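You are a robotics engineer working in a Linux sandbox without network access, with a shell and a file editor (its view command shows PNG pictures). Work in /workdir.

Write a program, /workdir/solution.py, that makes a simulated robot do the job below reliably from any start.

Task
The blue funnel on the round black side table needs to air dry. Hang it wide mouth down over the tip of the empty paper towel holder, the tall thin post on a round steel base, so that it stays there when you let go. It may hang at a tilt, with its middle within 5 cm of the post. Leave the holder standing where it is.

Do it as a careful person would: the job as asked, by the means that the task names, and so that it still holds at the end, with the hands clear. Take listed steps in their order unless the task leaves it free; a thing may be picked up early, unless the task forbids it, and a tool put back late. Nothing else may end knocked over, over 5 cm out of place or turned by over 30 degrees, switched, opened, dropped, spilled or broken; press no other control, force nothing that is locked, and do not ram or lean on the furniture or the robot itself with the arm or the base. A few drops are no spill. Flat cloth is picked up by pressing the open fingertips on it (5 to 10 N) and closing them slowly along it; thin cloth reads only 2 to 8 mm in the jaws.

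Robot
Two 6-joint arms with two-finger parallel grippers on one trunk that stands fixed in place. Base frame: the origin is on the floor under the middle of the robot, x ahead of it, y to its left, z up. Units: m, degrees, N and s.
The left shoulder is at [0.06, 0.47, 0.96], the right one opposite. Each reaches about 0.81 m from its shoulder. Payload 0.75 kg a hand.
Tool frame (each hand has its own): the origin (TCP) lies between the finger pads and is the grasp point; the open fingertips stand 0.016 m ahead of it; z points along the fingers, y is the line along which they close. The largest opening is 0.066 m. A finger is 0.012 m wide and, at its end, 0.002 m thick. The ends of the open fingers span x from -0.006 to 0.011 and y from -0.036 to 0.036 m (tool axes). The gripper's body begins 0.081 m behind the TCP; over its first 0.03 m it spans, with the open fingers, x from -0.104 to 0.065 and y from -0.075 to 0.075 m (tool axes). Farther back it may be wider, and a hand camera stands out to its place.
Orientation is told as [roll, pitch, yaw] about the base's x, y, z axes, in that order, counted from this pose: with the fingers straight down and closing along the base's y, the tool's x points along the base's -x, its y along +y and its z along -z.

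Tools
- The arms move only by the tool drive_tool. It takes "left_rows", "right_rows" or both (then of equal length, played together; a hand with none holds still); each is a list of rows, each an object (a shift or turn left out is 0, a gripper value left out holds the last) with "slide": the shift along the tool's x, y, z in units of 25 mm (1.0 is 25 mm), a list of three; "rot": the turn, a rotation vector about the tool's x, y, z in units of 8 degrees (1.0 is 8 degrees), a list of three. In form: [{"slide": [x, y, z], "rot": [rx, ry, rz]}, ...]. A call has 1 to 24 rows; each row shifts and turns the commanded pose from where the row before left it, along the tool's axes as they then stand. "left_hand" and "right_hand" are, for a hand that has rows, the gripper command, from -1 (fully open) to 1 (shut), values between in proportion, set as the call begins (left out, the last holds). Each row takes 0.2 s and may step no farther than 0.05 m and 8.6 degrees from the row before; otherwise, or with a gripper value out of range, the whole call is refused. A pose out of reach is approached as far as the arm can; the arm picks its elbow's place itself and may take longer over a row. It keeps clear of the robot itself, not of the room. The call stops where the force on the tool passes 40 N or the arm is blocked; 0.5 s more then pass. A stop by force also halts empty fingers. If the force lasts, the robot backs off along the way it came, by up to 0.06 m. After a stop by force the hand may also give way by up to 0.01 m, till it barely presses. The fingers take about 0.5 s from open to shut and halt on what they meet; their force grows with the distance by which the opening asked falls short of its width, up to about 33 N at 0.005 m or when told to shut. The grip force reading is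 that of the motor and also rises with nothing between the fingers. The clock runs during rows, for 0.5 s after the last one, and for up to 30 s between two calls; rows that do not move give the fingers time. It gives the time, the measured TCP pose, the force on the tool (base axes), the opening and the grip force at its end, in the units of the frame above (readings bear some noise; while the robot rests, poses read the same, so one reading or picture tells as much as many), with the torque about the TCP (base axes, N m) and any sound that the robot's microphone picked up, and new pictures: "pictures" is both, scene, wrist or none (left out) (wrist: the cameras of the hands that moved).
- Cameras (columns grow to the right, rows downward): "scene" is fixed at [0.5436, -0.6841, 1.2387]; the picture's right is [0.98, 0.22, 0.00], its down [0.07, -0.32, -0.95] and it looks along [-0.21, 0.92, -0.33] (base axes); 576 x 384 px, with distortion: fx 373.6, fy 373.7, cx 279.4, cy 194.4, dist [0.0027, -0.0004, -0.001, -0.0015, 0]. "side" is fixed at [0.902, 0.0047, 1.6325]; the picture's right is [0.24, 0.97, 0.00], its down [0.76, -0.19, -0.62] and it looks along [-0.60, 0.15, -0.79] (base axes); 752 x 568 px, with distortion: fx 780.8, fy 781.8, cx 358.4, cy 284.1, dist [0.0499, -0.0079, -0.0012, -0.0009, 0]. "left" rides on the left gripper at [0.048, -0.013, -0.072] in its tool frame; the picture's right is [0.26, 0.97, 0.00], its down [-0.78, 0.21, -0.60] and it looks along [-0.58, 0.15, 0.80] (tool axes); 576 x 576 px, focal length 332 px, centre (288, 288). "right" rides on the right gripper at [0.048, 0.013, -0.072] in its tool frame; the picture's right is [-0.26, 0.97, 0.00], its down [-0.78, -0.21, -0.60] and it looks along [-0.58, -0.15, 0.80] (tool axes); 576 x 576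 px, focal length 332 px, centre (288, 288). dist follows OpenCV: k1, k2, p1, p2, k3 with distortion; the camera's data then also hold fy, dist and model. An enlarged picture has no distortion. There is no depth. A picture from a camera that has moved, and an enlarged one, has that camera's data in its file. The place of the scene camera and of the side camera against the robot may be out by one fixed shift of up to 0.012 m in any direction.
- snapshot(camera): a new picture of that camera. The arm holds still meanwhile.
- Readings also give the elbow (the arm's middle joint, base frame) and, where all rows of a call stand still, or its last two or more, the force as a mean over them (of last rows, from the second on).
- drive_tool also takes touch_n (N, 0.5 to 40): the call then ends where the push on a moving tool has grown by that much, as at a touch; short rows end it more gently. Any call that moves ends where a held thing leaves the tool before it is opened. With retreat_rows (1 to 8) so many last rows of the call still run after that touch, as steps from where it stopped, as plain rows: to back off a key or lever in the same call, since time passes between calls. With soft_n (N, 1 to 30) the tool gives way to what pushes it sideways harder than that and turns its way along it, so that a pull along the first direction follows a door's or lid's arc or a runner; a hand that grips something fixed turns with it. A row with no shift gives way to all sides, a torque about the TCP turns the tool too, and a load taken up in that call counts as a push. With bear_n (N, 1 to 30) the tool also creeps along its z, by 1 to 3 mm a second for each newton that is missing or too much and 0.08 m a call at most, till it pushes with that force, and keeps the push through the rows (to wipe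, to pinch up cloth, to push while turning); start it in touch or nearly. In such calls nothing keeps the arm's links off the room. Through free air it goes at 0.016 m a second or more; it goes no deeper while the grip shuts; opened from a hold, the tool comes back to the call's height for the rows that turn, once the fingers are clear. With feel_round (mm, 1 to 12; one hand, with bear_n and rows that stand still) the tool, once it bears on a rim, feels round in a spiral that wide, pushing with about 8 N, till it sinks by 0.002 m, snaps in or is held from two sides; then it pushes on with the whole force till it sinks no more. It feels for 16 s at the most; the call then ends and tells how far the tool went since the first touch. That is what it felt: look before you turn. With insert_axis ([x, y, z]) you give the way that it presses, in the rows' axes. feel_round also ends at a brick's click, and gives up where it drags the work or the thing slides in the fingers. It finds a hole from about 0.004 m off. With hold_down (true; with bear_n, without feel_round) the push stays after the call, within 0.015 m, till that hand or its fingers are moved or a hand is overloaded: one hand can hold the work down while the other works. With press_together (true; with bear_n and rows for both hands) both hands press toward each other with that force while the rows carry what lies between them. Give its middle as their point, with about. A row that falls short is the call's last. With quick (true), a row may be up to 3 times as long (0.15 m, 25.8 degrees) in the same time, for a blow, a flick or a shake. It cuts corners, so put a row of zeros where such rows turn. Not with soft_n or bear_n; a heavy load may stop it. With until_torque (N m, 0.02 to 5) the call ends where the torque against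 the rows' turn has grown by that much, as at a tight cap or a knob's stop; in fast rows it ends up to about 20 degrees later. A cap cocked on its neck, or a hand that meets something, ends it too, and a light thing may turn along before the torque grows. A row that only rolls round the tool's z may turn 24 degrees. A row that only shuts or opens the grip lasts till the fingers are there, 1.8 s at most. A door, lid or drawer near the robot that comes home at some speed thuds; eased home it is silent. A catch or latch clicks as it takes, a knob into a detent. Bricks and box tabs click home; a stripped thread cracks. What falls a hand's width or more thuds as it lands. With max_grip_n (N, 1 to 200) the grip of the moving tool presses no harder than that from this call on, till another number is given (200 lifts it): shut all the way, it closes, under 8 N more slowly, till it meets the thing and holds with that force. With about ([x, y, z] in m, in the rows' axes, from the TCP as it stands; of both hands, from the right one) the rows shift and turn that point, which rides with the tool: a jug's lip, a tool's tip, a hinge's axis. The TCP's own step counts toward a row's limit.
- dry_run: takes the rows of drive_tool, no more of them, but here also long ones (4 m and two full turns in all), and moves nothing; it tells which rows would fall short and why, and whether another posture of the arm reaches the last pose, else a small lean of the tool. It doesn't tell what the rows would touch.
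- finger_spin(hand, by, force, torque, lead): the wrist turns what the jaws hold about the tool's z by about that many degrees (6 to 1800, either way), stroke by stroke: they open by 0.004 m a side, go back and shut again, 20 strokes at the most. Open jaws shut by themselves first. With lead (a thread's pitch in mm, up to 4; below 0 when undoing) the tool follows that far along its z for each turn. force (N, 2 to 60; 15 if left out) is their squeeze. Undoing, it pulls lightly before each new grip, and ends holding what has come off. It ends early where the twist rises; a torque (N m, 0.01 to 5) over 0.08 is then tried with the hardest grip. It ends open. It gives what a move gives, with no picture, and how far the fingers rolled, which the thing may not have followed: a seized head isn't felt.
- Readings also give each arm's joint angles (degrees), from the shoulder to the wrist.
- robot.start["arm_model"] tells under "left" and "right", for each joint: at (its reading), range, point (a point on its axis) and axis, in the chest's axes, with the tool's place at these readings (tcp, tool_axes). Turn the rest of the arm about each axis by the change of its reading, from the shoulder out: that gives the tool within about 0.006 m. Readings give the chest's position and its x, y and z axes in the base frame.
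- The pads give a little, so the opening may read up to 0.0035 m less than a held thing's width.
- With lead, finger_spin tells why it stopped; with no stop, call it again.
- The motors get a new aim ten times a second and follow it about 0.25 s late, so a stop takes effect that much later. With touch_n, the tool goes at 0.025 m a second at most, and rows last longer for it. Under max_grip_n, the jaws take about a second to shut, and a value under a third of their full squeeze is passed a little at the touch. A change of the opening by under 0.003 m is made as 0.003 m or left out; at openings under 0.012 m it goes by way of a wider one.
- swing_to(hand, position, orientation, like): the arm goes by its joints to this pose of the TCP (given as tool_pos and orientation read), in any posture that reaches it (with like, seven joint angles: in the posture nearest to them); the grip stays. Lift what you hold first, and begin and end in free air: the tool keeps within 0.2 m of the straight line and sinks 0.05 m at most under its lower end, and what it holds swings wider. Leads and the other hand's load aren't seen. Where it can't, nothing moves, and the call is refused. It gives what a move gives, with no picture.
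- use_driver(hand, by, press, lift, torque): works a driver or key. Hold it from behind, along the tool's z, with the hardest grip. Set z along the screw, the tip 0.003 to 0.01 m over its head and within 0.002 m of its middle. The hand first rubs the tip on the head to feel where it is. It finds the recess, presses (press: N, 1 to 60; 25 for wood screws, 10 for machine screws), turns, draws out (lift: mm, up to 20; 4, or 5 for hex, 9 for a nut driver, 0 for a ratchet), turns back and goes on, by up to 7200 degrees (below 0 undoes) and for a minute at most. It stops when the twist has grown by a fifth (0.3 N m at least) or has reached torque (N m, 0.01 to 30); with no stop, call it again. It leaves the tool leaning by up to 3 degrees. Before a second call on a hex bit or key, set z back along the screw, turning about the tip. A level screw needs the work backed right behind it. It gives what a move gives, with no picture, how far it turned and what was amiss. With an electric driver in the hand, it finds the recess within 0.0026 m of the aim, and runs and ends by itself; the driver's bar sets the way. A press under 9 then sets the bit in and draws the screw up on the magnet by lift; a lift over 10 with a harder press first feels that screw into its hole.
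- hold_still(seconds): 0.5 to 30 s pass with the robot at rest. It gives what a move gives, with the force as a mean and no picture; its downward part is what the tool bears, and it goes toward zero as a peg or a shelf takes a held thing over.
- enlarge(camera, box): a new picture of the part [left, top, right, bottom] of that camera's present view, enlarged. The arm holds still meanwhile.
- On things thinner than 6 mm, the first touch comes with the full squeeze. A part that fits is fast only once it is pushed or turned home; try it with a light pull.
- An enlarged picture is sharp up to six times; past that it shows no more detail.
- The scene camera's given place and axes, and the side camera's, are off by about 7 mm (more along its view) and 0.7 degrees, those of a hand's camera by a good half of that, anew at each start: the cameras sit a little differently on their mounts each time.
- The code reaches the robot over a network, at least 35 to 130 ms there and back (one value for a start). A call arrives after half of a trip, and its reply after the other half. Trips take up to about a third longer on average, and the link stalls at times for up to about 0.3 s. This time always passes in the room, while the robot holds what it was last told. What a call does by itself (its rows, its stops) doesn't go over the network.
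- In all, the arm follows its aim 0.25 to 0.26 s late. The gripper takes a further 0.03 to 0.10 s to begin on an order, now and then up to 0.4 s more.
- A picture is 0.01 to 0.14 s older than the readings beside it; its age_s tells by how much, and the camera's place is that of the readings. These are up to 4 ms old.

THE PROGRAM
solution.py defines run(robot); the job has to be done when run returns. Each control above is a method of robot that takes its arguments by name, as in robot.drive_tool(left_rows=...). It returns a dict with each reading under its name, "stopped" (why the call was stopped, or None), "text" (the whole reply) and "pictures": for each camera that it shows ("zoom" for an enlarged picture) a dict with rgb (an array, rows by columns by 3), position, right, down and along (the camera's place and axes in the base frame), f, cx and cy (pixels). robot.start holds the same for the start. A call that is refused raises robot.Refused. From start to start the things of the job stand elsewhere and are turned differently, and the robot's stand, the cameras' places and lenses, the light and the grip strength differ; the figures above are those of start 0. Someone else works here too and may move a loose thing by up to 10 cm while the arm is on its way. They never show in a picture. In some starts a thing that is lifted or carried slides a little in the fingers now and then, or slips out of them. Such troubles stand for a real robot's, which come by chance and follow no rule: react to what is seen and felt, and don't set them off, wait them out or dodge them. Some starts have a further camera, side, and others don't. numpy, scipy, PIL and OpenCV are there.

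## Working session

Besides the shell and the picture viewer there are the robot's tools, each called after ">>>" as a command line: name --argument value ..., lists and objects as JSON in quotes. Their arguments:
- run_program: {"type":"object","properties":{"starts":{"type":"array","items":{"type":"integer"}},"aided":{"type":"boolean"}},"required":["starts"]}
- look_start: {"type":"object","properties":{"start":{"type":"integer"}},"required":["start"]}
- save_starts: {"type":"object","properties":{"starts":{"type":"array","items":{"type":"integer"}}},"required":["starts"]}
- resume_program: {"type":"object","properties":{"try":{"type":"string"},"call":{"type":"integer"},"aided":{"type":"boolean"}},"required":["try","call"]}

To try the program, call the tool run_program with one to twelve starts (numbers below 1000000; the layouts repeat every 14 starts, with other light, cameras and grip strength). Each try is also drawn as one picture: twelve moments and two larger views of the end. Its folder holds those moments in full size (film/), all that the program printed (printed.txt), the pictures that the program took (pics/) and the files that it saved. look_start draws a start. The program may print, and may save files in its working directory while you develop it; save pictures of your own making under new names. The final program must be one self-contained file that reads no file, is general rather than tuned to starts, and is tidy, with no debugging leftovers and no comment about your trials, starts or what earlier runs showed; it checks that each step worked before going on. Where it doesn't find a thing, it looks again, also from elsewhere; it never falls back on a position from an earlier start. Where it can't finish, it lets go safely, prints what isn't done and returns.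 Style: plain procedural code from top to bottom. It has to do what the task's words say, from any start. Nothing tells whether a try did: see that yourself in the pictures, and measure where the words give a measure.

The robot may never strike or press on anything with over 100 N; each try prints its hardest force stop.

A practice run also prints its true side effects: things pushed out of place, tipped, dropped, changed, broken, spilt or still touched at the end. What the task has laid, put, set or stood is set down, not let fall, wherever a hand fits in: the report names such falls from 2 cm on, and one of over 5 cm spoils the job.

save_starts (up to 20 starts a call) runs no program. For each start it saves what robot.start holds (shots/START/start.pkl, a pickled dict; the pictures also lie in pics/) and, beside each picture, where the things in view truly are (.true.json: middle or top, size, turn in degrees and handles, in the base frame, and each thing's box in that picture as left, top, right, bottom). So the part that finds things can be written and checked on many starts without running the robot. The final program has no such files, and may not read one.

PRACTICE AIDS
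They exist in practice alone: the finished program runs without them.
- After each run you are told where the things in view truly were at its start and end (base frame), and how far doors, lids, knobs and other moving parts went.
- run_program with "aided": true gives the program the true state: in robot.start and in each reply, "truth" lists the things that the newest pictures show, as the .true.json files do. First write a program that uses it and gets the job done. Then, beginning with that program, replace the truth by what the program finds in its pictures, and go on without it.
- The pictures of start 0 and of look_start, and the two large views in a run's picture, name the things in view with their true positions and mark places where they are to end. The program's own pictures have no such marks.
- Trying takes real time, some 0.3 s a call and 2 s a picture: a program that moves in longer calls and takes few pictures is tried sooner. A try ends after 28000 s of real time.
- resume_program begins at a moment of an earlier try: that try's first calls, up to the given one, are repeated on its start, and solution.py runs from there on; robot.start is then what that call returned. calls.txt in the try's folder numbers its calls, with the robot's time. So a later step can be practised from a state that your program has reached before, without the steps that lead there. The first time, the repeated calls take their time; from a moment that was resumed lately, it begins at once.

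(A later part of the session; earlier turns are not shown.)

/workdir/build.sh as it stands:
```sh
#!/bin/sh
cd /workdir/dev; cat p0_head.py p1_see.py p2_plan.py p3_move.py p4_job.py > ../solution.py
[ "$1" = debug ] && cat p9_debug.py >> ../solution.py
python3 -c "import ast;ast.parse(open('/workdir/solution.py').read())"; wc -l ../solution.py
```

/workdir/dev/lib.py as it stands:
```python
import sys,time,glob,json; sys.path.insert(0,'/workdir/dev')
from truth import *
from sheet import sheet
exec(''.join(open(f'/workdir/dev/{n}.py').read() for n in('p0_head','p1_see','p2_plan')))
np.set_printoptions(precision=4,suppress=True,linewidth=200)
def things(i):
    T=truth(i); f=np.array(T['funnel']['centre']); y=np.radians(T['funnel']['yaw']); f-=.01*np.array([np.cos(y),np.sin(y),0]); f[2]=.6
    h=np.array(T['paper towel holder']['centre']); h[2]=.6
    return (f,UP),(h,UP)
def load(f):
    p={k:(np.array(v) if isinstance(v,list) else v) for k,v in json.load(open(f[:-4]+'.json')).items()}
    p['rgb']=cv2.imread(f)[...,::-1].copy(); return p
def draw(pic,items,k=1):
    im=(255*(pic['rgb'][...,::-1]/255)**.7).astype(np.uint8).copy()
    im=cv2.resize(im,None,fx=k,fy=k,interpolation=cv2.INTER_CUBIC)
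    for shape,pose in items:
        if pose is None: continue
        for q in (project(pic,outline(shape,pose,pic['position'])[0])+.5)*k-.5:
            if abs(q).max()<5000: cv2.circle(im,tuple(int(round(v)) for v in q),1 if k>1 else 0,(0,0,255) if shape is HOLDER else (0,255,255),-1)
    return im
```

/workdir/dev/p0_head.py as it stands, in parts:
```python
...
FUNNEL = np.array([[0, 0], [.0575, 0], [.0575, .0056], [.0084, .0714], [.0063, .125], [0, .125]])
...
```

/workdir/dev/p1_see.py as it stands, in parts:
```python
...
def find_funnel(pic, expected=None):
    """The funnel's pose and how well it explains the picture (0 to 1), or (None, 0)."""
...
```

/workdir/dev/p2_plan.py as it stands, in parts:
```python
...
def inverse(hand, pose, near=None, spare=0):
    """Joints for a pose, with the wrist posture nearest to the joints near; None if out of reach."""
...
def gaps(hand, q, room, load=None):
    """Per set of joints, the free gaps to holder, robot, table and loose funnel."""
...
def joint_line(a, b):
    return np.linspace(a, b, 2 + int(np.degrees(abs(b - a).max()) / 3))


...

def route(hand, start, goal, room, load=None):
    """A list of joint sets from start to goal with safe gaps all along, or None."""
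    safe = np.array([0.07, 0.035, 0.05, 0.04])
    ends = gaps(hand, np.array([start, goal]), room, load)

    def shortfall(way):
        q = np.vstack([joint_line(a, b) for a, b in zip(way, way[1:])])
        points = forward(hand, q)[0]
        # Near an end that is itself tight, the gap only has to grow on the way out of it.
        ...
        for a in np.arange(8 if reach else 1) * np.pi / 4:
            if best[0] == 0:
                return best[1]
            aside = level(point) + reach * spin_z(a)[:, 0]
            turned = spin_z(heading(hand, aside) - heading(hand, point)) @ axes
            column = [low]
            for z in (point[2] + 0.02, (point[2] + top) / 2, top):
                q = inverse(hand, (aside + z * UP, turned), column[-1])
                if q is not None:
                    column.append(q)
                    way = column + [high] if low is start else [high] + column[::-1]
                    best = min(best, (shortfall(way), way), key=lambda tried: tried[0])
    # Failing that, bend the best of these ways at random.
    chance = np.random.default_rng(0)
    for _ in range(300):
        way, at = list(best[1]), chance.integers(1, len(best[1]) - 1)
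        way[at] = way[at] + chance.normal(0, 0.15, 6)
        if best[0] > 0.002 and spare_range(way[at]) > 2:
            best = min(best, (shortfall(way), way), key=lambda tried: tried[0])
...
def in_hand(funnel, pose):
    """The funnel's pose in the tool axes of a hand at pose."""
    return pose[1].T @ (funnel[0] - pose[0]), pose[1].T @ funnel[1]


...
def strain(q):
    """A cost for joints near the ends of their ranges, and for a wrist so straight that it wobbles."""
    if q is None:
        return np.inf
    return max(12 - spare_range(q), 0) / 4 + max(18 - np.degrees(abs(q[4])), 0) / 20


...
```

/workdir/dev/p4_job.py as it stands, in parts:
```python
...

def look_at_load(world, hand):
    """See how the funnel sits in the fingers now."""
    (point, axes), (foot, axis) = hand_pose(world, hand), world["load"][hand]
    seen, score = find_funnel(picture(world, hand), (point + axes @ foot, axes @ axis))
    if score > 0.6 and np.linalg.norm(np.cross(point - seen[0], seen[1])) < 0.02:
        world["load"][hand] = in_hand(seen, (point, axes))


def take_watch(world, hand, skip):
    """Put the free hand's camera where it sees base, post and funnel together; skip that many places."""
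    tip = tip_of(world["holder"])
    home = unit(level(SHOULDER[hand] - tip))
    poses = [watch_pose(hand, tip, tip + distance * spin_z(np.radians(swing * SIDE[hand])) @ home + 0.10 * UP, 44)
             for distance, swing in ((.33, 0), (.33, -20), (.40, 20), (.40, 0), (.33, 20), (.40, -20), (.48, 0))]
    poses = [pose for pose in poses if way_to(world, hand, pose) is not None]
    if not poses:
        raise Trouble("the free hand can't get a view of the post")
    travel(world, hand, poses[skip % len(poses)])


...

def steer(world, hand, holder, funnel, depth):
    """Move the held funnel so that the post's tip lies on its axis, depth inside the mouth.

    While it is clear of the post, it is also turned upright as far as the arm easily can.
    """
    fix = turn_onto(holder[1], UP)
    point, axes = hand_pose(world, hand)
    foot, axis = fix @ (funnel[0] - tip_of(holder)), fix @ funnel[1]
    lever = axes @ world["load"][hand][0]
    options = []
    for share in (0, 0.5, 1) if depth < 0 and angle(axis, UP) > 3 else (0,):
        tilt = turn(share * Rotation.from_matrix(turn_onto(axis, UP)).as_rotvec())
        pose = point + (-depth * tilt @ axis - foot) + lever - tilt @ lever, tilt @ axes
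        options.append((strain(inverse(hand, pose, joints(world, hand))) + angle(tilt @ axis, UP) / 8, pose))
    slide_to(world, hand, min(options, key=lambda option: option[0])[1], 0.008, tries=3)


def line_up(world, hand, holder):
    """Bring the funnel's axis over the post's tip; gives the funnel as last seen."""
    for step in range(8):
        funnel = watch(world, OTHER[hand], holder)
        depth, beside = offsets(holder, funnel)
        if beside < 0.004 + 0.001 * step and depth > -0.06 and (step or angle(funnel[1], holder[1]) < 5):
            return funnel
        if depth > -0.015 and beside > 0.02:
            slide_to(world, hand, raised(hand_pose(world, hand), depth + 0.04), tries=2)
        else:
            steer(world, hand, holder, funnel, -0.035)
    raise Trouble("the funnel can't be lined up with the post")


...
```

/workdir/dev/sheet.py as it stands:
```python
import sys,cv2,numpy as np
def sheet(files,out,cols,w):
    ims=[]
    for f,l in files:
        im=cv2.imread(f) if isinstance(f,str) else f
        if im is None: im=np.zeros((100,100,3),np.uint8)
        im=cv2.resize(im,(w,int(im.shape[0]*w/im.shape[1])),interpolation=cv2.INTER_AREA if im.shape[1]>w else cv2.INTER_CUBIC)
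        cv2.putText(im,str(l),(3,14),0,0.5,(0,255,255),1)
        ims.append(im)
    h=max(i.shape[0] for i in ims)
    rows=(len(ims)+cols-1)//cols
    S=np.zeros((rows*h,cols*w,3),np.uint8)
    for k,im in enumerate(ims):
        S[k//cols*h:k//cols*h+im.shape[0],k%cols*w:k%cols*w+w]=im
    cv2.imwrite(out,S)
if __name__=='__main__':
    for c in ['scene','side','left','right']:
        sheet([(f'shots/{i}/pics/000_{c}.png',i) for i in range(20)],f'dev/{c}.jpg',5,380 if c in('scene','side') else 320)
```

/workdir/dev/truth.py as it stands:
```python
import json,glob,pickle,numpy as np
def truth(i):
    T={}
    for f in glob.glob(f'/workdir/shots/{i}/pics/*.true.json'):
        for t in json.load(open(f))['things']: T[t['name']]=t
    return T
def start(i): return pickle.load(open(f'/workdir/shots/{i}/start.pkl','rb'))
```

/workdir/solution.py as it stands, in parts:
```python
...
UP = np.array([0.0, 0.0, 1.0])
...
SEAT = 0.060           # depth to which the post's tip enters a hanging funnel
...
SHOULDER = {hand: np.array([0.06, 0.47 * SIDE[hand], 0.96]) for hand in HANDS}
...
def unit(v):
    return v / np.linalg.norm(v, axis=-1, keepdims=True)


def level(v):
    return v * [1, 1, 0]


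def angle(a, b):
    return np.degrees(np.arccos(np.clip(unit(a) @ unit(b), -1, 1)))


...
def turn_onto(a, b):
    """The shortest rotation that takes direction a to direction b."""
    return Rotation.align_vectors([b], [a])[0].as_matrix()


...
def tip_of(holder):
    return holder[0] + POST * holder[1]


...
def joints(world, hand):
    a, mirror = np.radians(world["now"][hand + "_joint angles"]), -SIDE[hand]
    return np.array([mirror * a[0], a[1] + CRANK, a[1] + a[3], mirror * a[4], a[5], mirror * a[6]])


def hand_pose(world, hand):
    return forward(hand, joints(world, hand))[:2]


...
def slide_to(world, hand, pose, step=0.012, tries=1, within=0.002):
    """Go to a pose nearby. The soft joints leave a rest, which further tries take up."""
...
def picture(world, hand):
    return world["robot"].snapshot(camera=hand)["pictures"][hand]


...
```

View /tmp/v.png

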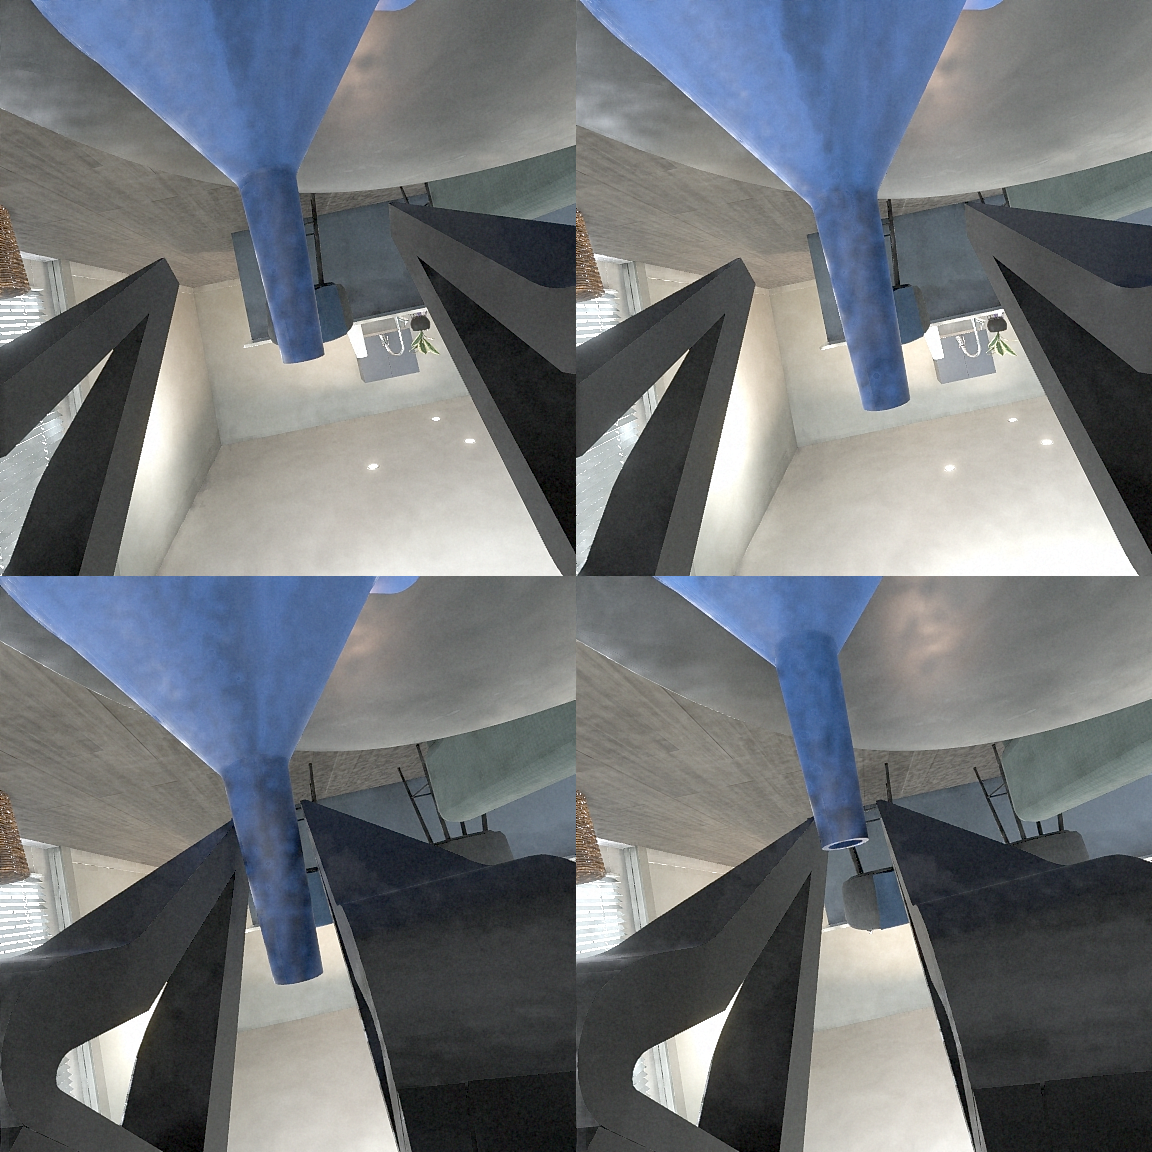

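```bash
cd /workdir && python3 - <<'EOF'
import glob,re
for f in sorted(glob.glob('runs/0[01]*/log.txt')+glob.glob('runs/02*/log.txt')):
    L=open(f).read().split('\n')
    out=[]
    for i,l in enumerate(L):
        if 'LOAD h' in l:
            sc=L[i-1].split()[1]
            out.append((l.split()[2],sc))
    if out and (any(abs(float(h)-91)>7 for h,s in out) or any(s=='none' or float(s)<.7 for h,s in out) or any('slipped' in l for l in L)):
        print(f,out,[l for l in L if 'slipped' in l])
EOF
cat dev/p1_see.py
```

```text
runs/009_start13/log.txt [('92.2', '0.94'), ('125.0', '0.99')] []
runs/009_start17/log.txt [('93.7', '0.99'), ('93.0', '0.98'), ('92.7', '0.88')] ['Trouble: the funnel slipped out of the fingers.']
runs/009_start19/log.txt [('94.0', '0.53'), ('93.6', '0.87')] []
runs/009_start9/log.txt [('91.9', '1.00'), ('91.9', '0.98'), ('92.0', '1.00')] ['Trouble: the funnel slipped out of the fingers.']
runs/010_start46/log.txt [('91.2', '1.00'), ('89.8', '0.99'), ('90.8', '0.93')] ['Trouble: the funnel slipped out of the fingers.']
runs/011_start56/log.txt [('90.9', '0.99'), ('103.1', '1.00')] []
runs/011_start59/log.txt [('91.8', '0.98'), ('100.9', '0.99')] []
runs/012_start67/log.txt [('116.4', '0.99'), ('115.6', '1.00')] []
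runs/013_start0/log.txt [('88.8', '0.97'), ('91.5', '0.93'), ('99.6', '1.00')] []
runs/013_start1/log.txt [('98.3', '0.86'), ('92.0', '0.88'), ('93.5', '0.85')] []
runs/013_start10/log.txt [('90.2', '0.97'), ('90.4', '0.96'), ('90.8', '0.96')] ['Trouble: the funnel slipped out of the fingers.']
runs/013_start4/log.txt [('92.3', '0.98'), ('90.8', '0.98'), ('99.6', '1.00')] []
runs/013_start6/log.txt [('88.5', '0.95'), ('92.0', '0.26'), ('88.9', '0.95'), ('91.1', '0.98')] ['Trouble: the funnel slipped out of the fingers.']
runs/013_start9/log.txt [('92.0', '0.45')] []
runs/015_start11/log.txt [('102.5', '0.93'), ('102.4', '0.97')] []
runs/021_start39/log.txt [('95.2', '0.95'), ('100.3', '1.00')] []
runs/028_start120077/log.txt [('89.6', '0.40')] []

# ---------------------------------------------------------------- seeing

def centre_of(pic):
    return np.array([pic["cx"], pic["cy"]]) - 0.5


def project(pic, points):
    d = points - pic["position"]
    depth = np.maximum(d @ pic["along"], 1e-3)
    return np.stack([d @ pic["right"], d @ pic["down"]], -1) / depth[..., None] * pic["f"] + centre_of(pic)


def rays(pic, pixels):
    xy = (pixels - centre_of(pic)) / pic["f"]
    return unit(pic["along"] + xy[..., :1] * pic["right"] + xy[..., 1:] * pic["down"])


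def inside(pic, pixels, margin=0):
    size = np.array(pic["rgb"].shape[1::-1])
    return ((pixels >= margin) & (pixels <= size - 1 - margin)).all(-1)


def layers(pic):
    """Each pixel's excess of blue and its grey value, both plain and freed of the light's strength."""
    if "layers" not in pic:
        rgb = cv2.GaussianBlur(pic["rgb"].astype(np.float32), (0, 0), 0.7 if pic["f"] < 800 else 1.1)
        excess, grey = rgb[..., 2] - rgb[..., :2].max(-1), rgb.mean(-1)
        pic["layers"] = {"excess": excess, "blue": excess / (rgb[..., 2] / 2 + 60),
                         "grey": grey, "light": np.log(grey + 20)}
    return pic["layers"]


def sample(layer, pixels):
    pixels = pixels.astype(np.float32)
    return cv2.remap(layer, pixels[..., 0], pixels[..., 1], cv2.INTER_LINEAR, borderMode=cv2.BORDER_REPLICATE)


def outline(shape, pose, eye):
    """Points on the edges of a turned shape as seen from eye, and their normals square to the view.

    The funnel is known by its colour, so only its outer contour counts; the holder's creases do, too.
    """
    foot, axis = pose
    x = across(axis, eye - foot)
    frame = np.array([x, np.cross(axis, x), axis])
    eye = frame @ (eye - foot)
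    steps = np.diff(shape, axis=0)
    faces = unit(steps[:, ::-1] * [1, -1])
    points, tangents, normals = [], [], []

    def placed(a, flat):
        return np.stack([flat[..., 0] * np.cos(a), flat[..., 0] * np.sin(a), flat[..., 1] + 0 * a], -1)

    for j in range(1, len(steps)):
        (r, h), (nr, nh) = shape[j], faces[j]
        if faces[j - 1] @ steps[j] < 0:
            a = np.linspace(0, 2 * np.pi, int(24 + 900 * r), endpoint=False)
            below, above = (n[0] * (eye[0] * np.cos(a) - r) + n[1] * (eye[2] - h) > 0 for n in faces[j - 1:j + 1])
            a = a[below != above if shape is FUNNEL else below | above]
            points.append(placed(a, shape[j]))
            tangents.append(placed(a + np.pi / 2, np.array([1.0, 0])))
            normals.append(placed(a, faces[j - 1] + faces[j]))
        cosine = (r - nh / nr * (eye[2] - h)) / eye[0] if nr > 0.2 else 2
        if abs(cosine) < 1:
            count = int(np.clip(np.linalg.norm(steps[j]) / 0.003, 2, 40))
            a = np.repeat([np.arccos(cosine), -np.arccos(cosine)], count)
            along = np.tile((np.arange(count) + 0.5) / count, 2)
            points.append(placed(a, shape[j] + along[:, None] * steps[j]))
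            tangents.append(placed(a, steps[j]))
            normals.append(placed(a, faces[j]))
    points, tangents, normals = np.vstack(points), np.vstack(tangents), np.vstack(normals)
    view = unit(eye - points)
    reach = np.arange(-0.12, 0.12, 0.006) if shape is FUNNEL else np.arange(0.005, 0.2, 0.007)
    line = points[:, None] + reach[:, None] * view[:, None]
    radius = np.interp(line[..., 2], shape[1:-1, 1], shape[1:-1, 0], left=0, right=0)
    free = (np.hypot(line[..., 0], line[..., 1]) > radius - 0.0004).all(1)
    square = unit(np.cross(view, tangents))
    square *= np.sign((square * normals).sum(1))[:, None]
    return foot + points[free] @ frame, square[free] @ frame


def edges(pic, shape, pose, span):
    """Search the picture across the outline, span metres each way, for the nearest clear edge.

    Gives the outline points in view, their normals, the way to the edge and the size of a pixel
    there (both in metres), and how clear the edge is (0 to 1).
    """
    points, normals = outline(shape, pose, pic["position"])
    pixels = project(pic, points)
    layer = layers(pic)
    keep = inside(pic, pixels, 3)
    if shape is HOLDER:
        keep &= sample(layer["blue"], pixels[None])[0] < BLUE
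    points, normals, pixels = points[keep], normals[keep], pixels[keep]
    if len(points) < 5:
        return points, normals, np.zeros(len(points)), np.ones(len(points)), np.zeros(len(points))
    way = unit(np.stack([normals @ pic["right"], normals @ pic["down"]], -1))
    grain = 1e-4 / ((project(pic, points + 1e-4 * normals) - pixels) * way).sum(1)
    width = max(span / np.median(grain), 2.5)
    step = 0.7
    offsets = step * np.arange(-3 - int(width / step), 4 + int(width / step))
    spots = pixels[:, None] + offsets[:, None] * way[:, None]
    if shape is FUNNEL:
        rise = np.gradient(np.clip(sample(layer["blue"], spots), 0.04, 0.42), step, axis=1)
        slope, plain = np.maximum(-rise, 0) / 0.025, sample(layer["excess"], spots)
    else:
        rise = np.gradient(sample(layer["light"], spots), step, axis=1)
        # The top of the base mirrors the ceiling and is bright; its side mirrors the table and is dark.
        height = ((points - pose[0]) @ pose[1])[:, None]
        sense = np.select([height < 0.001, abs(height - HOLDER[2, 1]) < 0.001], [1, -1], np.sign(rise))
        slope, plain = np.maximum(sense * rise, 0) / 0.035, sample(layer["grey"], spots)
    peaks = (slope >= np.roll(slope, 1, 1)) & (slope > np.roll(slope, -1, 1)) & inside(pic, spots)
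    worth = (peaks * np.tanh(slope / 2) * np.exp(-(offsets / width) ** 2))[:, 3:-3]
    row, best = np.arange(len(points))[:, None], worth.argmax(1)[:, None] + 3
    # The edge lies at the middle of the change in the plain values round the steepest spot.
    around = best + np.arange(-3, 4)
    change = np.maximum(np.gradient(plain, axis=1)[row, around] * np.sign(rise[row, best]), 1e-6) ** 2
    way_to_edge = (change * offsets[around]).sum(1) / change.sum(1) * grain
    return points, normals, way_to_edge, grain, np.clip(slope[row, best][:, 0] - 0.4, 0, 1) * (worth.max(1) > 0)


def fit(pics, shape, pose, span=0.012):
    """Move a shape till its outline lies on the edges in pictures taken from one place.

    Gives its pose and the share of the outline in view that has found an edge.
    """
    foot, axis = pose
    for span in np.r_[np.geomspace(span, 0.002, 7), 0.002, 0.0015, 0.0015]:
        points, normals, gap, grain, clear = map(np.concatenate, zip(*(
            edges(pic, shape, (foot, axis), span) for pic in pics)))
        if (clear > 0.3).sum() < 20:
            return pose, 0.0
        slopes = np.c_[normals, np.cross(points - foot, normals)]
        noise = np.maximum(0.6 * grain, span / 8)
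        damping = np.eye(6) / 0.03 ** 2
        move = np.zeros(6)
        for slack in (4, 2, 1, 1):
            weight = clear / noise ** 2 / (1 + ((gap - slopes @ move) / (2 * slack * noise)) ** 2) ** 2
            move = np.linalg.solve(slopes.T * weight @ slopes + damping, slopes.T * weight @ gap)
        foot, axis = foot + move[:3], turn(move[3:]) @ axis
    close = abs(gap - slopes @ move) < np.maximum(1.2 * grain, 0.0007)
    return (foot, axis), float((clear * close).mean())


def rings(shape, pose):
    """Circles of points round a turned shape, one at each corner of its profile."""
    u = across(pose[1], np.array([1.0, 0, 0]))
    a = np.linspace(0, 2 * np.pi, 32, endpoint=False)[:, None]
    circle = np.cos(a) * u + np.sin(a) * np.cross(pose[1], u)
    return np.array([pose[0] + h * pose[1] + r * circle for r, h in shape[1:-1]])


def funnel_mask(pic, pose):
    mask = np.zeros(pic["rgb"].shape[:2], np.uint8)
    pixels = np.clip(project(pic, rings(FUNNEL, pose)), -3000, 3000).round().astype(np.int32)
    for lower, upper in zip(pixels, pixels[1:]):
        cv2.fillConvexPoly(mask, cv2.convexHull(np.vstack([lower, upper])), 1)
    return mask


def blue_blobs(pic):
    """Masks of the largest blue patches, at a low and at a high demand on their colour."""
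    blobs = []
    for threshold in (BLUE, 1.6 * BLUE):
        mask = cv2.morphologyEx((layers(pic)["blue"] > threshold).astype(np.uint8), cv2.MORPH_OPEN, np.ones((2, 2)))
        mask = cv2.morphologyEx(mask, cv2.MORPH_CLOSE, np.ones((5, 5)))
        _, labels, stats, _ = cv2.connectedComponentsWithStats(mask)
        for i in 1 + np.argsort(-stats[1:, cv2.CC_STAT_AREA])[:3]:
            blob = (labels == i).astype(np.uint8)
            if blob.sum() > 300 and not any(np.sum(blob & other) > 0.85 * other.sum() for other in blobs):
                blobs.append(blob)
    return blobs


def funnel_on_blob(pic, blob, axis):
    """The pose at which a funnel with this axis covers as much of the picture as blob, in the same place."""
    def measure(mask):
        m = cv2.moments(mask, True)
        return m["m00"], np.array([m["m10"], m["m01"]]) / max(m["m00"], 1)

    area, middle = measure(blob)
    aim, distance = middle, 0.055 * pic["f"] / np.sqrt(area / np.pi)
    for _ in range(6):
        pose = pic["position"] + distance * rays(pic, aim) - 0.03 * axis, axis
        drawn_area, drawn_middle = measure(funnel_mask(pic, pose))
        if drawn_area == 0:
            break
        aim, distance = aim + middle - drawn_middle, max(distance * np.sqrt(drawn_area / area), 0.09)
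    return pose


def near_robot(point, slack=0.0):
    """Whether a point lies in the space that the arms work in; blue things beyond it are the room's."""
    out = min(np.linalg.norm(level(point - SHOULDER[hand])) for hand in HANDS)
    return out < 0.85 + slack and 0.4 - slack < point[2] < 1.4


def find_funnel(pic, expected=None):
    """The funnel's pose and how well it explains the picture (0 to 1), or (None, 0)."""
    best, blobs = (None, 0.0), blue_blobs(pic)
    likely = UP if expected is None else expected[1]

    def better(guess):
        pose, support = fit([pic], FUNNEL, guess)
        mask = funnel_mask(pic, pose)
        covered = max((np.sum(mask & blob) / max(blob.sum(), 0.6 * mask.sum()) for blob in blobs), default=0)
        score = support * min(covered / 0.9, 1) ** 2 * near_robot(pose[0])
        # Seen into its mouth, a funnel is a plain oval that fits too easily; a toppled one has to fit better.
        score *= 1 if angle(pose[1], likely) < 60 else 0.85
        return (pose, score) if score > best[1] + 0.03 else best

    if expected is not None:
        best = better(expected)
    headings = [spin_z(a)[:, 0] for a in np.arange(12) * np.pi / 6]
    axes = [likely] + [turn(0.14 * h) @ likely for h in headings[::3]] + [UP]
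    axes += [unit(h - 0.43 * UP) for h in headings] + [unit(h + 1.5 * UP) for h in headings[::2]]
    for axis in axes:
        for blob in blobs:
            if best[1] < 0.72:
                guess = funnel_on_blob(pic, blob, axis)
                if near_robot(guess[0], 0.1):
                    best = better(guess)
    return best


def bright_discs(pic):
    """Places where a level, bright disc of the size of the holder's base may lie."""
    light, steel = layers(pic)["light"], layers(pic)["blue"] < BLUE
    found = []
    for threshold in np.log(np.geomspace(45, 250, 16)):
        mask = ((light > threshold) & steel).astype(np.uint8)
        for contour in cv2.findContours(mask, cv2.RETR_LIST, cv2.CHAIN_APPROX_NONE)[0]:
            area = cv2.contourArea(contour)
            if not 400 < area < 40000 or area < 0.7 * cv2.contourArea(cv2.convexHull(contour)):
                continue
            sight = rays(pic, contour[:, 0].astype(float))
            within = (0.7 * contour[:, 0] + 0.3 * contour[:, 0].mean(0)).astype(int)
            if sight[:, 2].max() > -0.25 or mask[within[:, 1], within[:, 0]].mean() < 0.7:
                continue
            flat = sight[:, :2] / -sight[:, 2:]
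            on = np.ones(len(flat), bool)
            for share in (85, 70, 60, 60):
                a, b, c = np.linalg.lstsq(np.c_[2 * flat[on], np.ones(on.sum())], (flat[on] ** 2).sum(1))[0]
                radius = np.sqrt(c + a * a + b * b)
                miss = abs(np.hypot(flat[:, 0] - a, flat[:, 1] - b) / radius - 1)
                on = miss <= np.percentile(miss, share)
            foot = pic["position"] + np.array([a, b, -1]) * HOLDER[2, 0] / radius - HOLDER[2, 1] * UP
            if miss[on].max() < 0.09 and 0.35 < foot[2] < 0.85:
                found.append((miss[on].max(), foot))
    feet = []
    for _, foot in sorted(found, key=lambda item: item[0]):
        if all(np.linalg.norm(foot - other) > 0.04 for other in feet):
            feet.append(foot)
    return feet[:4]


def lean_to_edges(pic, foot):
    """The axis, near the camera's reckoning of the vertical, along which post and knob show best."""
    points, normals = outline(HOLDER, (foot, UP), pic["position"])
    height = points[:, 2] - foot[2]
    points, normals, height = points[height > 0.03], normals[height > 0.03], height[height > 0.03]
    ahead = unit(level(foot - pic["position"]))
    leans = np.array([a * ahead + b * np.cross(UP, ahead)
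                      for a in np.arange(-0.2, 0.201, 0.016) for b in np.arange(-0.2, 0.201, 0.006)])
    moved = points + height[:, None] * (unit(leans + UP) - UP)[:, None]
    light = layers(pic)["light"]
    step = 0.0025 * normals
    contrast = abs(sample(light, project(pic, moved + step)) - sample(light, project(pic, moved - step)))
    score = (np.tanh(contrast / 0.25) * inside(pic, project(pic, moved))).mean(1)
    return unit(leans[score.argmax()] + UP)


def fit_holder(pics, pose, span):
    """A post that leans along the view looks much the same, so the fit starts from several such leans."""
    eye = pics[0]["position"]
    best = fit(pics, HOLDER, pose, span)
    ray, to_tip = unit(best[0][0] - eye), tip_of(best[0]) - eye
    for scale in (0.88, 0.94, 1.06, 1.12) if best[1] > 0.4 else ():
        beside = np.linalg.norm(np.cross(ray, scale * to_tip))
        foot = ray * (scale * to_tip @ ray + np.sqrt(max(POST ** 2 - beside ** 2, 0)))
        best = max(best, fit(pics, HOLDER, (eye + foot, unit(scale * to_tip - foot)), 0.003), key=lambda f: f[1])
    return best


def find_holder(pic):
    """The holder's pose and the share of its outline that the picture bears out, or (None, 0)."""
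    best = None, 0.0
    for foot in bright_discs(pic):
        pose, support = fit_holder([pic], (foot, lean_to_edges(pic, foot)), 0.006)
        if support > best[1] and angle(pose[1], UP) < UPRIGHT and inside(pic, project(pic, tip_of(pose)), 8):
            best = pose, support
    return best


def righted(pose, pic, vertical):
    """A pose seen in pic, corrected for the camera's tilt: in it the vertical seems to be as given."""
    fix = turn_onto(vertical, UP)
    return pic["position"] + fix @ (pose[0] - pic["position"]), fix @ pose[1]
```

```bash
cd /workdir/dev && export OMP_NUM_THREADS=1 && python3 - <<'EOF'
from lib import *
pic=load('/workdir/runs/028_start120077/pics/050_right.png')
p0=load('/workdir/runs/023_start120077/pics/048_right.png')
f0,s0=find_funnel(p0); print(f0,s0)
ims=[]
for slid in (0,.01,.02,.03,.04):
    t=time.time(); f,s=find_funnel(pic,(f0[0]-slid*f0[1],f0[1])); print(slid,f,s,time.time()-t, (f0[0]-f[0])@f0[1])
    ims.append(draw(pic,[(FUNNEL,f)]))
cv2.imwrite('/tmp/v.png',np.hstack([ims[0],ims[3]]))
EOF
```

```text
(array([ 0.5681, -0.3128,  0.6338]), array([0.0331, 0.0413, 0.9986])) 0.9296579360961914
0 (array([ 0.5644, -0.3153,  0.6078]), array([0.5242, 0.0509, 0.8501])) 0.40371808409690857 0.4510505199432373 0.02617835545977131
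0.01 (array([ 0.536 , -0.3186,  0.6209]), array([0.1075, 0.0973, 0.9894])) 0.44579005241394043 0.4237551689147949 0.014147149250718615
0.02 (array([ 0.5713, -0.3143,  0.5997]), array([0.0154, 0.0405, 0.9991])) 0.946880578994751 0.020328044891357422 0.033945141463054225
0.03 (array([ 0.5713, -0.3143,  0.5997]), array([0.0146, 0.0404, 0.9991])) 0.9466614723205566 0.020318269729614258 0.03395460617425732
0.04 (array([ 0.5713, -0.3143,  0.5997]), array([0.0163, 0.0404, 0.999 ])) 0.9467102289199829 0.02024102210998535 0.03395333046597092
```

```bash
cd /workdir && python3 - <<'EOF'
p='dev/p4_job.py'; s=open(p).read()
old=s[s.index('def look_at_load'):s.index('def take_watch')]
new='''def look_at_load(world, hand):
    """See how the funnel sits in the fingers now; it may have slid down in them."""
    (point, axes), (foot, axis) = hand_pose(world, hand), world["load"][hand]
    pic = picture(world, hand)
    for slid in (0, 0.025):
        seen, score = find_funnel(pic, (point + axes @ (foot - slid * axis), axes @ axis))
        if score > 0.6 and np.linalg.norm(np.cross(point - seen[0], seen[1])) < 0.02:
            world["load"][hand] = in_hand(seen, (point, axes))
            return


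'''
s=s.replace(old,new)
old=s[s.index('def steer'):s.index('def line_up')]
new='''def steer(world, hand, holder, funnel, depth):
    """Move the held funnel so that the post's tip lies on its axis, depth inside the mouth.

    While it is clear of the post, it is also turned as nearly upright as the arm's reach allows.
    """
    fix = turn_onto(holder[1], UP)
    point, axes = hand_pose(world, hand)
    foot, axis = fix @ (funnel[0] - tip_of(holder)), fix @ funnel[1]
    lever, home = axes @ world["load"][hand][0], unit(level(SHOULDER[hand] - point))

    def pose_for(slant, inside_by):
        tilt = turn_onto(axis, slant)
        return point - foot - inside_by * slant + lever - tilt @ lever, tilt @ axes

    def cost(slant):
        strains = [strain(inverse(hand, pose_for(slant, d), joints(world, hand))) for d in (depth, SEAT)]
        return sum(strains) + angle(slant, UP) / 8 - 0.4 * (slant is axis)

    slants = [axis, unit(axis + UP)] + [unit(UP + lean * home) for lean in (0, 0.1, 0.2, 0.3, 0.4)]
    slide_to(world, hand, pose_for(min(slants, key=cost) if depth < 0 else axis, depth), 0.008, tries=3)


'''
s=s.replace(old,new)
open(p,'w').write(s)

p='dev/p2_plan.py'; s=open(p).read()
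s=s.replace('''                if q is not None:
                    column.append(q)
''','''                if q is not None:
                    column.append(unrolled(q, column[-1]))
''')
s=s.replace('''def route(hand''','''def unrolled(q, before):
    """A nearly straight wrist would roll far for a slight turn of the hand; it keeps its roll instead."""
    roll = q[3] - before[3]
    return q if abs(q[4]) > 0.25 else np.r_[q[:3], before[3], q[4] * np.cos(roll), q[5] + roll]


def route(hand''')
open(p,'w').write(s)
EOF
cat > dev/p8_test.py <<'EOF'

_route=route
def route(hand,start,goal,room,load=None):
    r=_route(hand,start,goal,room,load)
    if r is not None and load is not None:
        q=np.vstack([joint_line(a,b) for a,b in zip(r,r[1:])])
        print('   way',[np.degrees(w).round().astype(int).tolist() for w in r],gaps(hand,q,room,load).min(0))
    return r
EOF
./build.sh && cd dev && export OMP_NUM_THREADS=1 && time python3 t_rand2.py; cd .. && cat dev/p8_test.py dev/p9_debug.py >> solution.py
```

```text
1104 ../solution.py
0 of 600
real	1m34.531s
user	3m4.953s
sys	0m0.406s
```

>>> run_program --starts '[106,8,22,36,13,27,1,3,5,7,10,12]' --aided true

```text
start 106: the program ran to its end; ended at 70 s after 72 calls; force stops 0; side effects: none; picture: runs/029_start106/film.png
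truly, at the start (base frame, m): funnel middle [0.364, 0.073, 0.662], turned -148.0 degrees; paper towel holder middle [0.699, 0.1, 0.776], turned -161.0 degrees
truly, at the end (base frame, m): funnel middle [0.692, 0.093, 0.956], turned -125.0 degrees; paper towel holder middle [0.699, 0.1, 0.776], turned -161.0 degrees
Done: the funnel hangs on the post.

start 8: the program ran to its end; ended at 83 s after 76 calls; force stops 0; side effects: none; picture: runs/029_start8/film.png
truly, at the start (base frame, m): funnel middle [0.364, 0.073, 0.662], turned -148.0 degrees; paper towel holder middle [0.699, 0.1, 0.776], turned -161.0 degrees
truly, at the end (base frame, m): funnel middle [0.689, 0.094, 0.954], turned -138.0 degrees; paper towel holder middle [0.699, 0.1, 0.776], turned -161.0 degrees
Trouble: the funnel isn't where the hand can take it as planned. | Done: the funnel hangs on the post.

start 22: the program ran to its end; ended at 63 s after 59 calls; force stops 0; side effects: none; picture: runs/029_start22/film.png
truly, at the start (base frame, m): funnel middle [0.364, 0.073, 0.662], turned -148.0 degrees; paper towel holder middle [0.699, 0.1, 0.776], turned -161.0 degrees
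truly, at the end (base frame, m): funnel middle [0.693, 0.092, 0.956], turned -114.0 degrees; paper towel holder middle [0.699, 0.1, 0.776], turned -161.0 degrees
Done: the funnel hangs on the post.

start 36: the program ran to its end; ended at 67 s after 66 calls; force stops 0; side effects: none; picture: runs/029_start36/film.png
truly, at the start (base frame, m): funnel middle [0.364, 0.073, 0.662], turned -148.0 degrees; paper towel holder middle [0.699, 0.1, 0.776], turned -161.0 degrees
truly, at the end (base frame, m): funnel middle [0.693, 0.092, 0.956], turned -111.0 degrees; paper towel holder middle [0.699, 0.1, 0.776], turned -161.0 degrees
Done: the funnel hangs on the post.

start 13: the program ran to its end; ended at 62 s after 65 calls; force stops 0; side effects: none; picture: runs/029_start13/film.png
truly, at the start (base frame, m): funnel middle [0.599, -0.24, 0.662], turned 73.0 degrees; paper towel holder middle [0.425, 0.024, 0.776], turned 102.0 degrees
truly, at the end (base frame, m): funnel middle [0.423, 0.034, 0.956], turned 99.0 degrees; paper towel holder middle [0.425, 0.024, 0.776], turned 102.0 degrees
Done: the funnel hangs on the post.

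start 27: the program ran to its end; ended at 81 s after 73 calls; force stops 0; side effects: none; picture: runs/029_start27/film.png
truly, at the start (base frame, m): funnel middle [0.599, -0.24, 0.662], turned 73.0 degrees; paper towel holder middle [0.425, 0.024, 0.776], turned 102.0 degrees
truly, at the end (base frame, m): funnel middle [0.423, 0.034, 0.956], turned 103.0 degrees; paper towel holder middle [0.425, 0.024, 0.776], turned 102.0 degrees
Trouble: the funnel isn't where the hand can take it as planned. | Done: the funnel hangs on the post.

start 1: the program ran to its end; ended at 92 s after 89 calls; force stops 0; side effects: none; picture: runs/029_start1/film.png
truly, at the start (base frame, m): funnel middle [0.376, -0.079, 0.662], turned -97.0 degrees; paper towel holder middle [0.539, 0.143, 0.776], turned -71.0 degrees
truly, at the end (base frame, m): funnel middle [0.528, 0.132, 0.952], turned -145.0 degrees; paper towel holder middle [0.539, 0.143, 0.776], turned -72.0 degrees
Trouble: the funnel slipped out of the fingers. | Done: the funnel hangs on the post.

start 3: the program ran to its end; ended at 73 s after 64 calls; force stops 0; side effects: none; picture: runs/029_start3/film.png
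truly, at the start (base frame, m): funnel middle [0.263, 0.192, 0.662], turned 33.0 degrees; paper towel holder middle [0.487, 0.152, 0.776], turned -156.0 degrees
truly, at the end (base frame, m): funnel middle [0.48, 0.159, 0.956], turned 138.0 degrees; paper towel holder middle [0.487, 0.152, 0.776], turned -156.0 degrees
Done: the funnel hangs on the post.

start 5: the program ran to its end; ended at 52 s after 56 calls; force stops 0; side effects: none; picture: runs/029_start5/film.png
truly, at the start (base frame, m): funnel middle [0.368, 0.067, 0.662], turned 132.0 degrees; paper towel holder middle [0.599, -0.026, 0.776], turned 88.0 degrees
truly, at the end (base frame, m): funnel middle [0.594, -0.019, 0.956], turned 111.0 degrees; paper towel holder middle [0.599, -0.026, 0.776], turned 88.0 degrees
Done: the funnel hangs on the post.

start 7: the program ran to its end; ended at 65 s after 63 calls; force stops 0; side effects: none; picture: runs/029_start7/film.png
truly, at the start (base frame, m): funnel middle [0.311, 0.21, 0.662], turned 93.0 degrees; paper towel holder middle [0.487, -0.056, 0.776], turned -151.0 degrees
truly, at the end (base frame, m): funnel middle [0.48, -0.047, 0.955], turned 134.0 degrees; paper towel holder middle [0.487, -0.056, 0.776], turned -151.0 degrees
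Done: the funnel hangs on the post.

start 10: the program ran to its end; ended at 54 s after 56 calls; force stops 0; side effects: none; picture: runs/029_start10/film.png
truly, at the start (base frame, m): funnel middle [0.437, 0.215, 0.662], turned 180.0 degrees; paper towel holder middle [0.565, -0.006, 0.776], turned -46.0 degrees
truly, at the end (base frame, m): funnel middle [0.555, -0.005, 0.956], turned 170.0 degrees; paper towel holder middle [0.565, -0.006, 0.776], turned -46.0 degrees
Done: the funnel hangs on the post.

start 12: the program ran to its end; ended at 57 s after 58 calls; force stops 0; side effects: none; picture: runs/029_start12/film.png
truly, at the start (base frame, m): funnel middle [0.618, -0.214, 0.662], turned 168.0 degrees; paper towel holder middle [0.461, 0.1, 0.776], turned -156.0 degrees
truly, at the end (base frame, m): funnel middle [0.452, 0.097, 0.956], turned -160.0 degrees; paper towel holder middle [0.461, 0.1, 0.776], turned -156.0 degrees
Done: the funnel hangs on the post.
```

```bash
cd /workdir && grep -H "short" runs/029*/log.txt | cut -c1-330; echo; grep -n -B14 -A6 slipped runs/029_start1/log.txt | cut -c1-300; echo; for s in 106 8; do sed -n '/measured/,$p' runs/029_start$s/log.txt | grep -v "^  funnel" | cut -c1-170; done
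```

```text
18-  funnel 0.94 [ 0.3795 -0.0653  0.593 ] tilt 2.6 grip in tool [ 5.9  1.1 74.7] axis [-0.8 -0.  -0.6]
19-   t16.5 l 3 rows  at [0.3617, -0.0388, 0.7085] q [59, 54, 0, 94, -2, -17, 1] F 16 w 0.0659 
20-   t17.3 l 1 rows  at [0.3656, -0.0417, 0.7097] q [59, 54, 0, 92, 0, -16, 0] F 17 w 0.0659 
21-  funnel 0.94 [ 0.3769 -0.0669  0.5941] tilt 3.1 grip in tool [-3.4 -3.7 39.1] axis [-0.8   0.01 -0.6 ]
22-   t18.5 l 2 rows  at [0.3746, -0.061, 0.6972] q [59, 58, 0, 85, 1, -14, -2] F 17 w 0.0659 
23-  funnel 0.95 [ 0.376  -0.0653  0.5953] tilt 4.4 grip in tool [ 0.4 -1.3 14.8] axis [-0.81  0.01 -0.58]
24-   t19.5 l 1 rows  at [0.3784, -0.0717, 0.6874] q [60, 61, 0, 81, -1, -12, 1] F 19 w 0.0659 
25-  funnel 0.96 [ 0.373  -0.0619  0.5964] tilt 6.4 grip in tool [ 0.5  1.  -1.6] axis [-0.83  0.   -0.55]
26-   t21.1 l 3 rows {'left_hand': 0.3} at [0.3791, -0.0723, 0.6868] q [60, 61, 0, 81, 0, -12, 1] F 18 w 0.0229 
27-   t22.5 l 3 rows {'left_hand': 1} at [0.3788, -0.0727, 0.6869] q [60, 61, 0, 81, -1, -12, 1] F 11 w 0.0147 
28-   t24.1 l 5 rows  at [0.3746, -0.0667, 0.7175] q [60, 56, 0, 85, -2, -8, 2] F 21 w 0.0145 
29-  funnel 0.88 [ 0.3672 -0.0574  0.6263] tilt 5.7 grip in tool [ 1.4 -2.1 -2.8] axis [-0.81 -0.   -0.59]
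30-  LOAD h 91.5 [-0.81 -0.   -0.59]
31-   way [[-60, 67, 140, 2, -8, -2], [-55, 68, 132, 2, -1, -2], [-55, 48, 112, -1, 20, 1], [-55, 45, 75, 0, 57, 0], [-34, 23, 94, 0, 32, 0]] [0.06   0.0806 0.0174 1.    ]
32:Trouble: the funnel slipped out of the fingers.
33-   t31.8 l 3 rows {'left_hand': -1} at [0.4394, -0.0729, 1.0846] q [55, 34, 0, 47, 0, 51, 0] F 16 w 0.0657 
34-   t34.6 l 11 rows  at [0.4009, -0.0161, 1.1824] q [55, 22, 0, 49, 0, 63, 0] F 28 w 0.0657 
35-   t37.5 l 11 rows  at [0.2974, 0.2721, 1.1611] q [39, -12, 0, 84, 2, 100, -1] F 17 w 0.0657 
36-  funnel 0.99 [ 0.5001 -0.0903  0.582 ] tilt 1.5
37-  holder 0.96 [0.5493 0.1403 0.595 ] tilt 2.1
38-   t39.0 r 1 rows  at [0.2574, -0.2565, 1.1688] q [41, -23, 0, 94, 10, 89, -21] F 8 w 0.0659 

  measured (array([0.7044, 0.1116, 0.6112]), array([-0.0457,  0.0005,  0.999 ]))
WATCH depth,beside [-71.8  35.9] tilt 9.4 rel [-43.3  37.5 126.6] true [-41.4  38.5 126.5] tilt 10 ERR [-1.9 -1.1  0.1]
   t45.6 l 6 rows  at [0.6712, 0.1117, 1.0904] q [31, 36, 0, 54, -5, 24, 5] F 9 w 0.0138 
   t46.6 l 2 rows  at [0.6693, 0.109, 1.0793] q [31, 36, 0, 55, -6, 22, 5] F 9 w 0.0138 
   t47.3 l 1 rows  at [0.6687, 0.1091, 1.0782] q [31, 36, 0, 55, -6, 23, 5] F 12 w 0.0138 
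WATCH depth,beside [-26.8   4. ] tilt 15.2 rel [-22.5  15.4  85.1] true [-23.   15.   84.5] tilt 15 ERR [0.5 0.4 0.6]
   t50.6 l 5 rows  at [0.6782, 0.1036, 1.0438] q [31, 40, 0, 55, -6, 20, 6] F 24 w 0.0138 
   t51.6 l 1 rows  at [0.6806, 0.1018, 1.0427] q [31, 41, 0, 54, -8, 20, 7] F 27 w 0.0138 
WATCH depth,beside [11.6  0.5] tilt 15.2 rel [-10.6   8.   49.1] true [-10.1   8.1  49.5] tilt 15 ERR [-0.5 -0.1 -0.4]
   t53.8 l 4 rows  at [0.6864, 0.097, 1.0208] q [32, 43, 0, 54, -9, 17, 9] F 13 w 0.0138 
   t54.6 l 1 rows  at [0.6869, 0.0957, 1.0206] q [32, 43, 0, 54, -9, 16, 9] F 7 w 0.0138 
   t55.3 l 1 rows  at [0.6858, 0.0963, 1.0173] q [32, 43, 0, 54, -9, 17, 8] F 7 w 0.0138 
WATCH depth,beside [37.9  1.2] tilt 14.9 rel [-6.2  2.9 23.7] true [-6.1  3.1 23.5] tilt 15 ERR [-0.1 -0.2  0.2]
   t58.2 l 2 rows  at [0.6881, 0.095, 1.0002] q [32, 45, 0, 54, -9, 16, 9] F 15 w 0.0138 
   t59.0 l 1 rows  at [0.689, 0.0936, 1.0009] q [32, 45, 0, 54, -9, 16, 9] F 29 w 0.0138 
   t59.8 l 1 rows  at [0.6903, 0.094, 1.0024] q [31, 45, 0, 53, -9, 16, 8] F 29 w 0.0138 
WATCH depth,beside [52.9  0.9] tilt 15.0 rel [-1.4  0.8  9.5] true [-1.   1.   9.5] tilt 15 ERR [-0.4 -0.2  0. ]
   t63.0 l 3 rows {'left_hand': 0.4} at [0.6905, 0.0939, 1.0026] q [31, 45, 0, 53, -8, 16, 8] F 18 w 0.0198 
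   t64.3 l 3 rows {'left_hand': -1} at [0.6908, 0.094, 1.0026] q [31, 45, 0, 53, -8, 16, 7] F 13 w 0.0658 
   t67.1 l 11 rows  at [0.6165, 0.1384, 1.0646] q [32, 23, 0, 78, -11, 14, 10] F 23 w 0.0658 
WATCH depth,beside [59.7  1.6] tilt 6.2 rel [-1.4  1.2  2.6] true [-1.3  1.2  3.5] tilt 6 ERR [-0.2  0.  -0.9]
Done: the funnel hangs on the post.
  measured (array([0.7146, 0.1138, 0.613 ]), array([-0.0429,  0.0016,  0.9991]))
WATCH depth,beside [-58.5  12.9] tilt 10.4 rel [-27.5  20.9 116.6] true [-27.6  20.7 115.5] tilt 11 ERR [0.  0.2 1.1]
   t58.1 l 4 rows  at [0.673, 0.1087, 1.0636] q [31, 38, 0, 53, -4, 26, 3] F 34 w 0.0143 
   t59.5 l 4 rows  at [0.6656, 0.1091, 1.089] q [31, 36, 0, 54, -4, 24, 3] F 32 w 0.0143 
WATCH depth,beside [-33.9   1.1] tilt 16.9 rel [-23.   14.1  92.6] true [-22.7  13.8  91.5] tilt 17 ERR [-0.3  0.3  1.1]
   t62.5 l 6 rows  at [0.6726, 0.1058, 1.0799] q [31, 37, 0, 56, -5, 19, 4] F 7 w 0.0143 
   t64.1 l 5 rows  at [0.6759, 0.1036, 1.0453] q [31, 39, 0, 56, -5, 19, 4] F 6 w 0.0143 
WATCH depth,beside [11.2  1.4] tilt 16.7 rel [-12.8   8.7  48.9] true [-12.7   8.8  47.5] tilt 17 ERR [-0.1 -0.1  1.4]
   t68.0 l 4 rows  at [0.6814, 0.0995, 1.0169] q [31, 42, 0, 56, -6, 16, 5] F 14 w 0.0143 
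   t68.8 l 1 rows  at [0.6837, 0.0981, 1.0175] q [31, 43, 0, 55, -6, 16, 6] F 28 w 0.0143 
   t69.5 l 1 rows  at [0.6835, 0.0969, 1.0174] q [31, 43, 0, 55, -6, 16, 6] F 1 w 0.0143 
WATCH depth,beside [40.5  1.1] tilt 16.7 rel [-4.8  2.4 21.4] true [-4.7  1.8 20.5] tilt 17 ERR [-0.1  0.5  0.9]
   t71.7 l 2 rows  at [0.6851, 0.0959, 1.0141] q [31, 43, 0, 55, -7, 15, 6] F 9 w 0.0143 
   t72.7 l 2 rows  at [0.6855, 0.0944, 1.0058] q [31, 44, 0, 56, -6, 14, 5] F 9 w 0.0143 
WATCH depth,beside [52.5  2. ] tilt 16.9 rel [-2.8 -0.5  9.8] true [-2.7 -0.2  8.5] tilt 17 ERR [-0.2 -0.3  1.3]
   t75.5 l 3 rows {'left_hand': 0.4} at [0.6852, 0.0945, 1.003] q [31, 44, 0, 56, -6, 15, 5] F 13 w 0.0193 
   t76.9 l 3 rows {'left_hand': -1} at [0.6856, 0.0947, 1.0017] q [31, 44, 0, 56, -6, 15, 5] F 14 w 0.0661 
   t79.7 l 11 rows  at [0.6104, 0.1391, 1.0626] q [32, 22, 0, 80, -8, 14, 7] F 23 w 0.0661 
WATCH depth,beside [59.5  2.5] tilt 10.5 rel [-2.9  0.9  2.5] true [-2.6  0.7  1.5] tilt 11 ERR [-0.3  0.3  1. ]
Done: the funnel hangs on the post.
```

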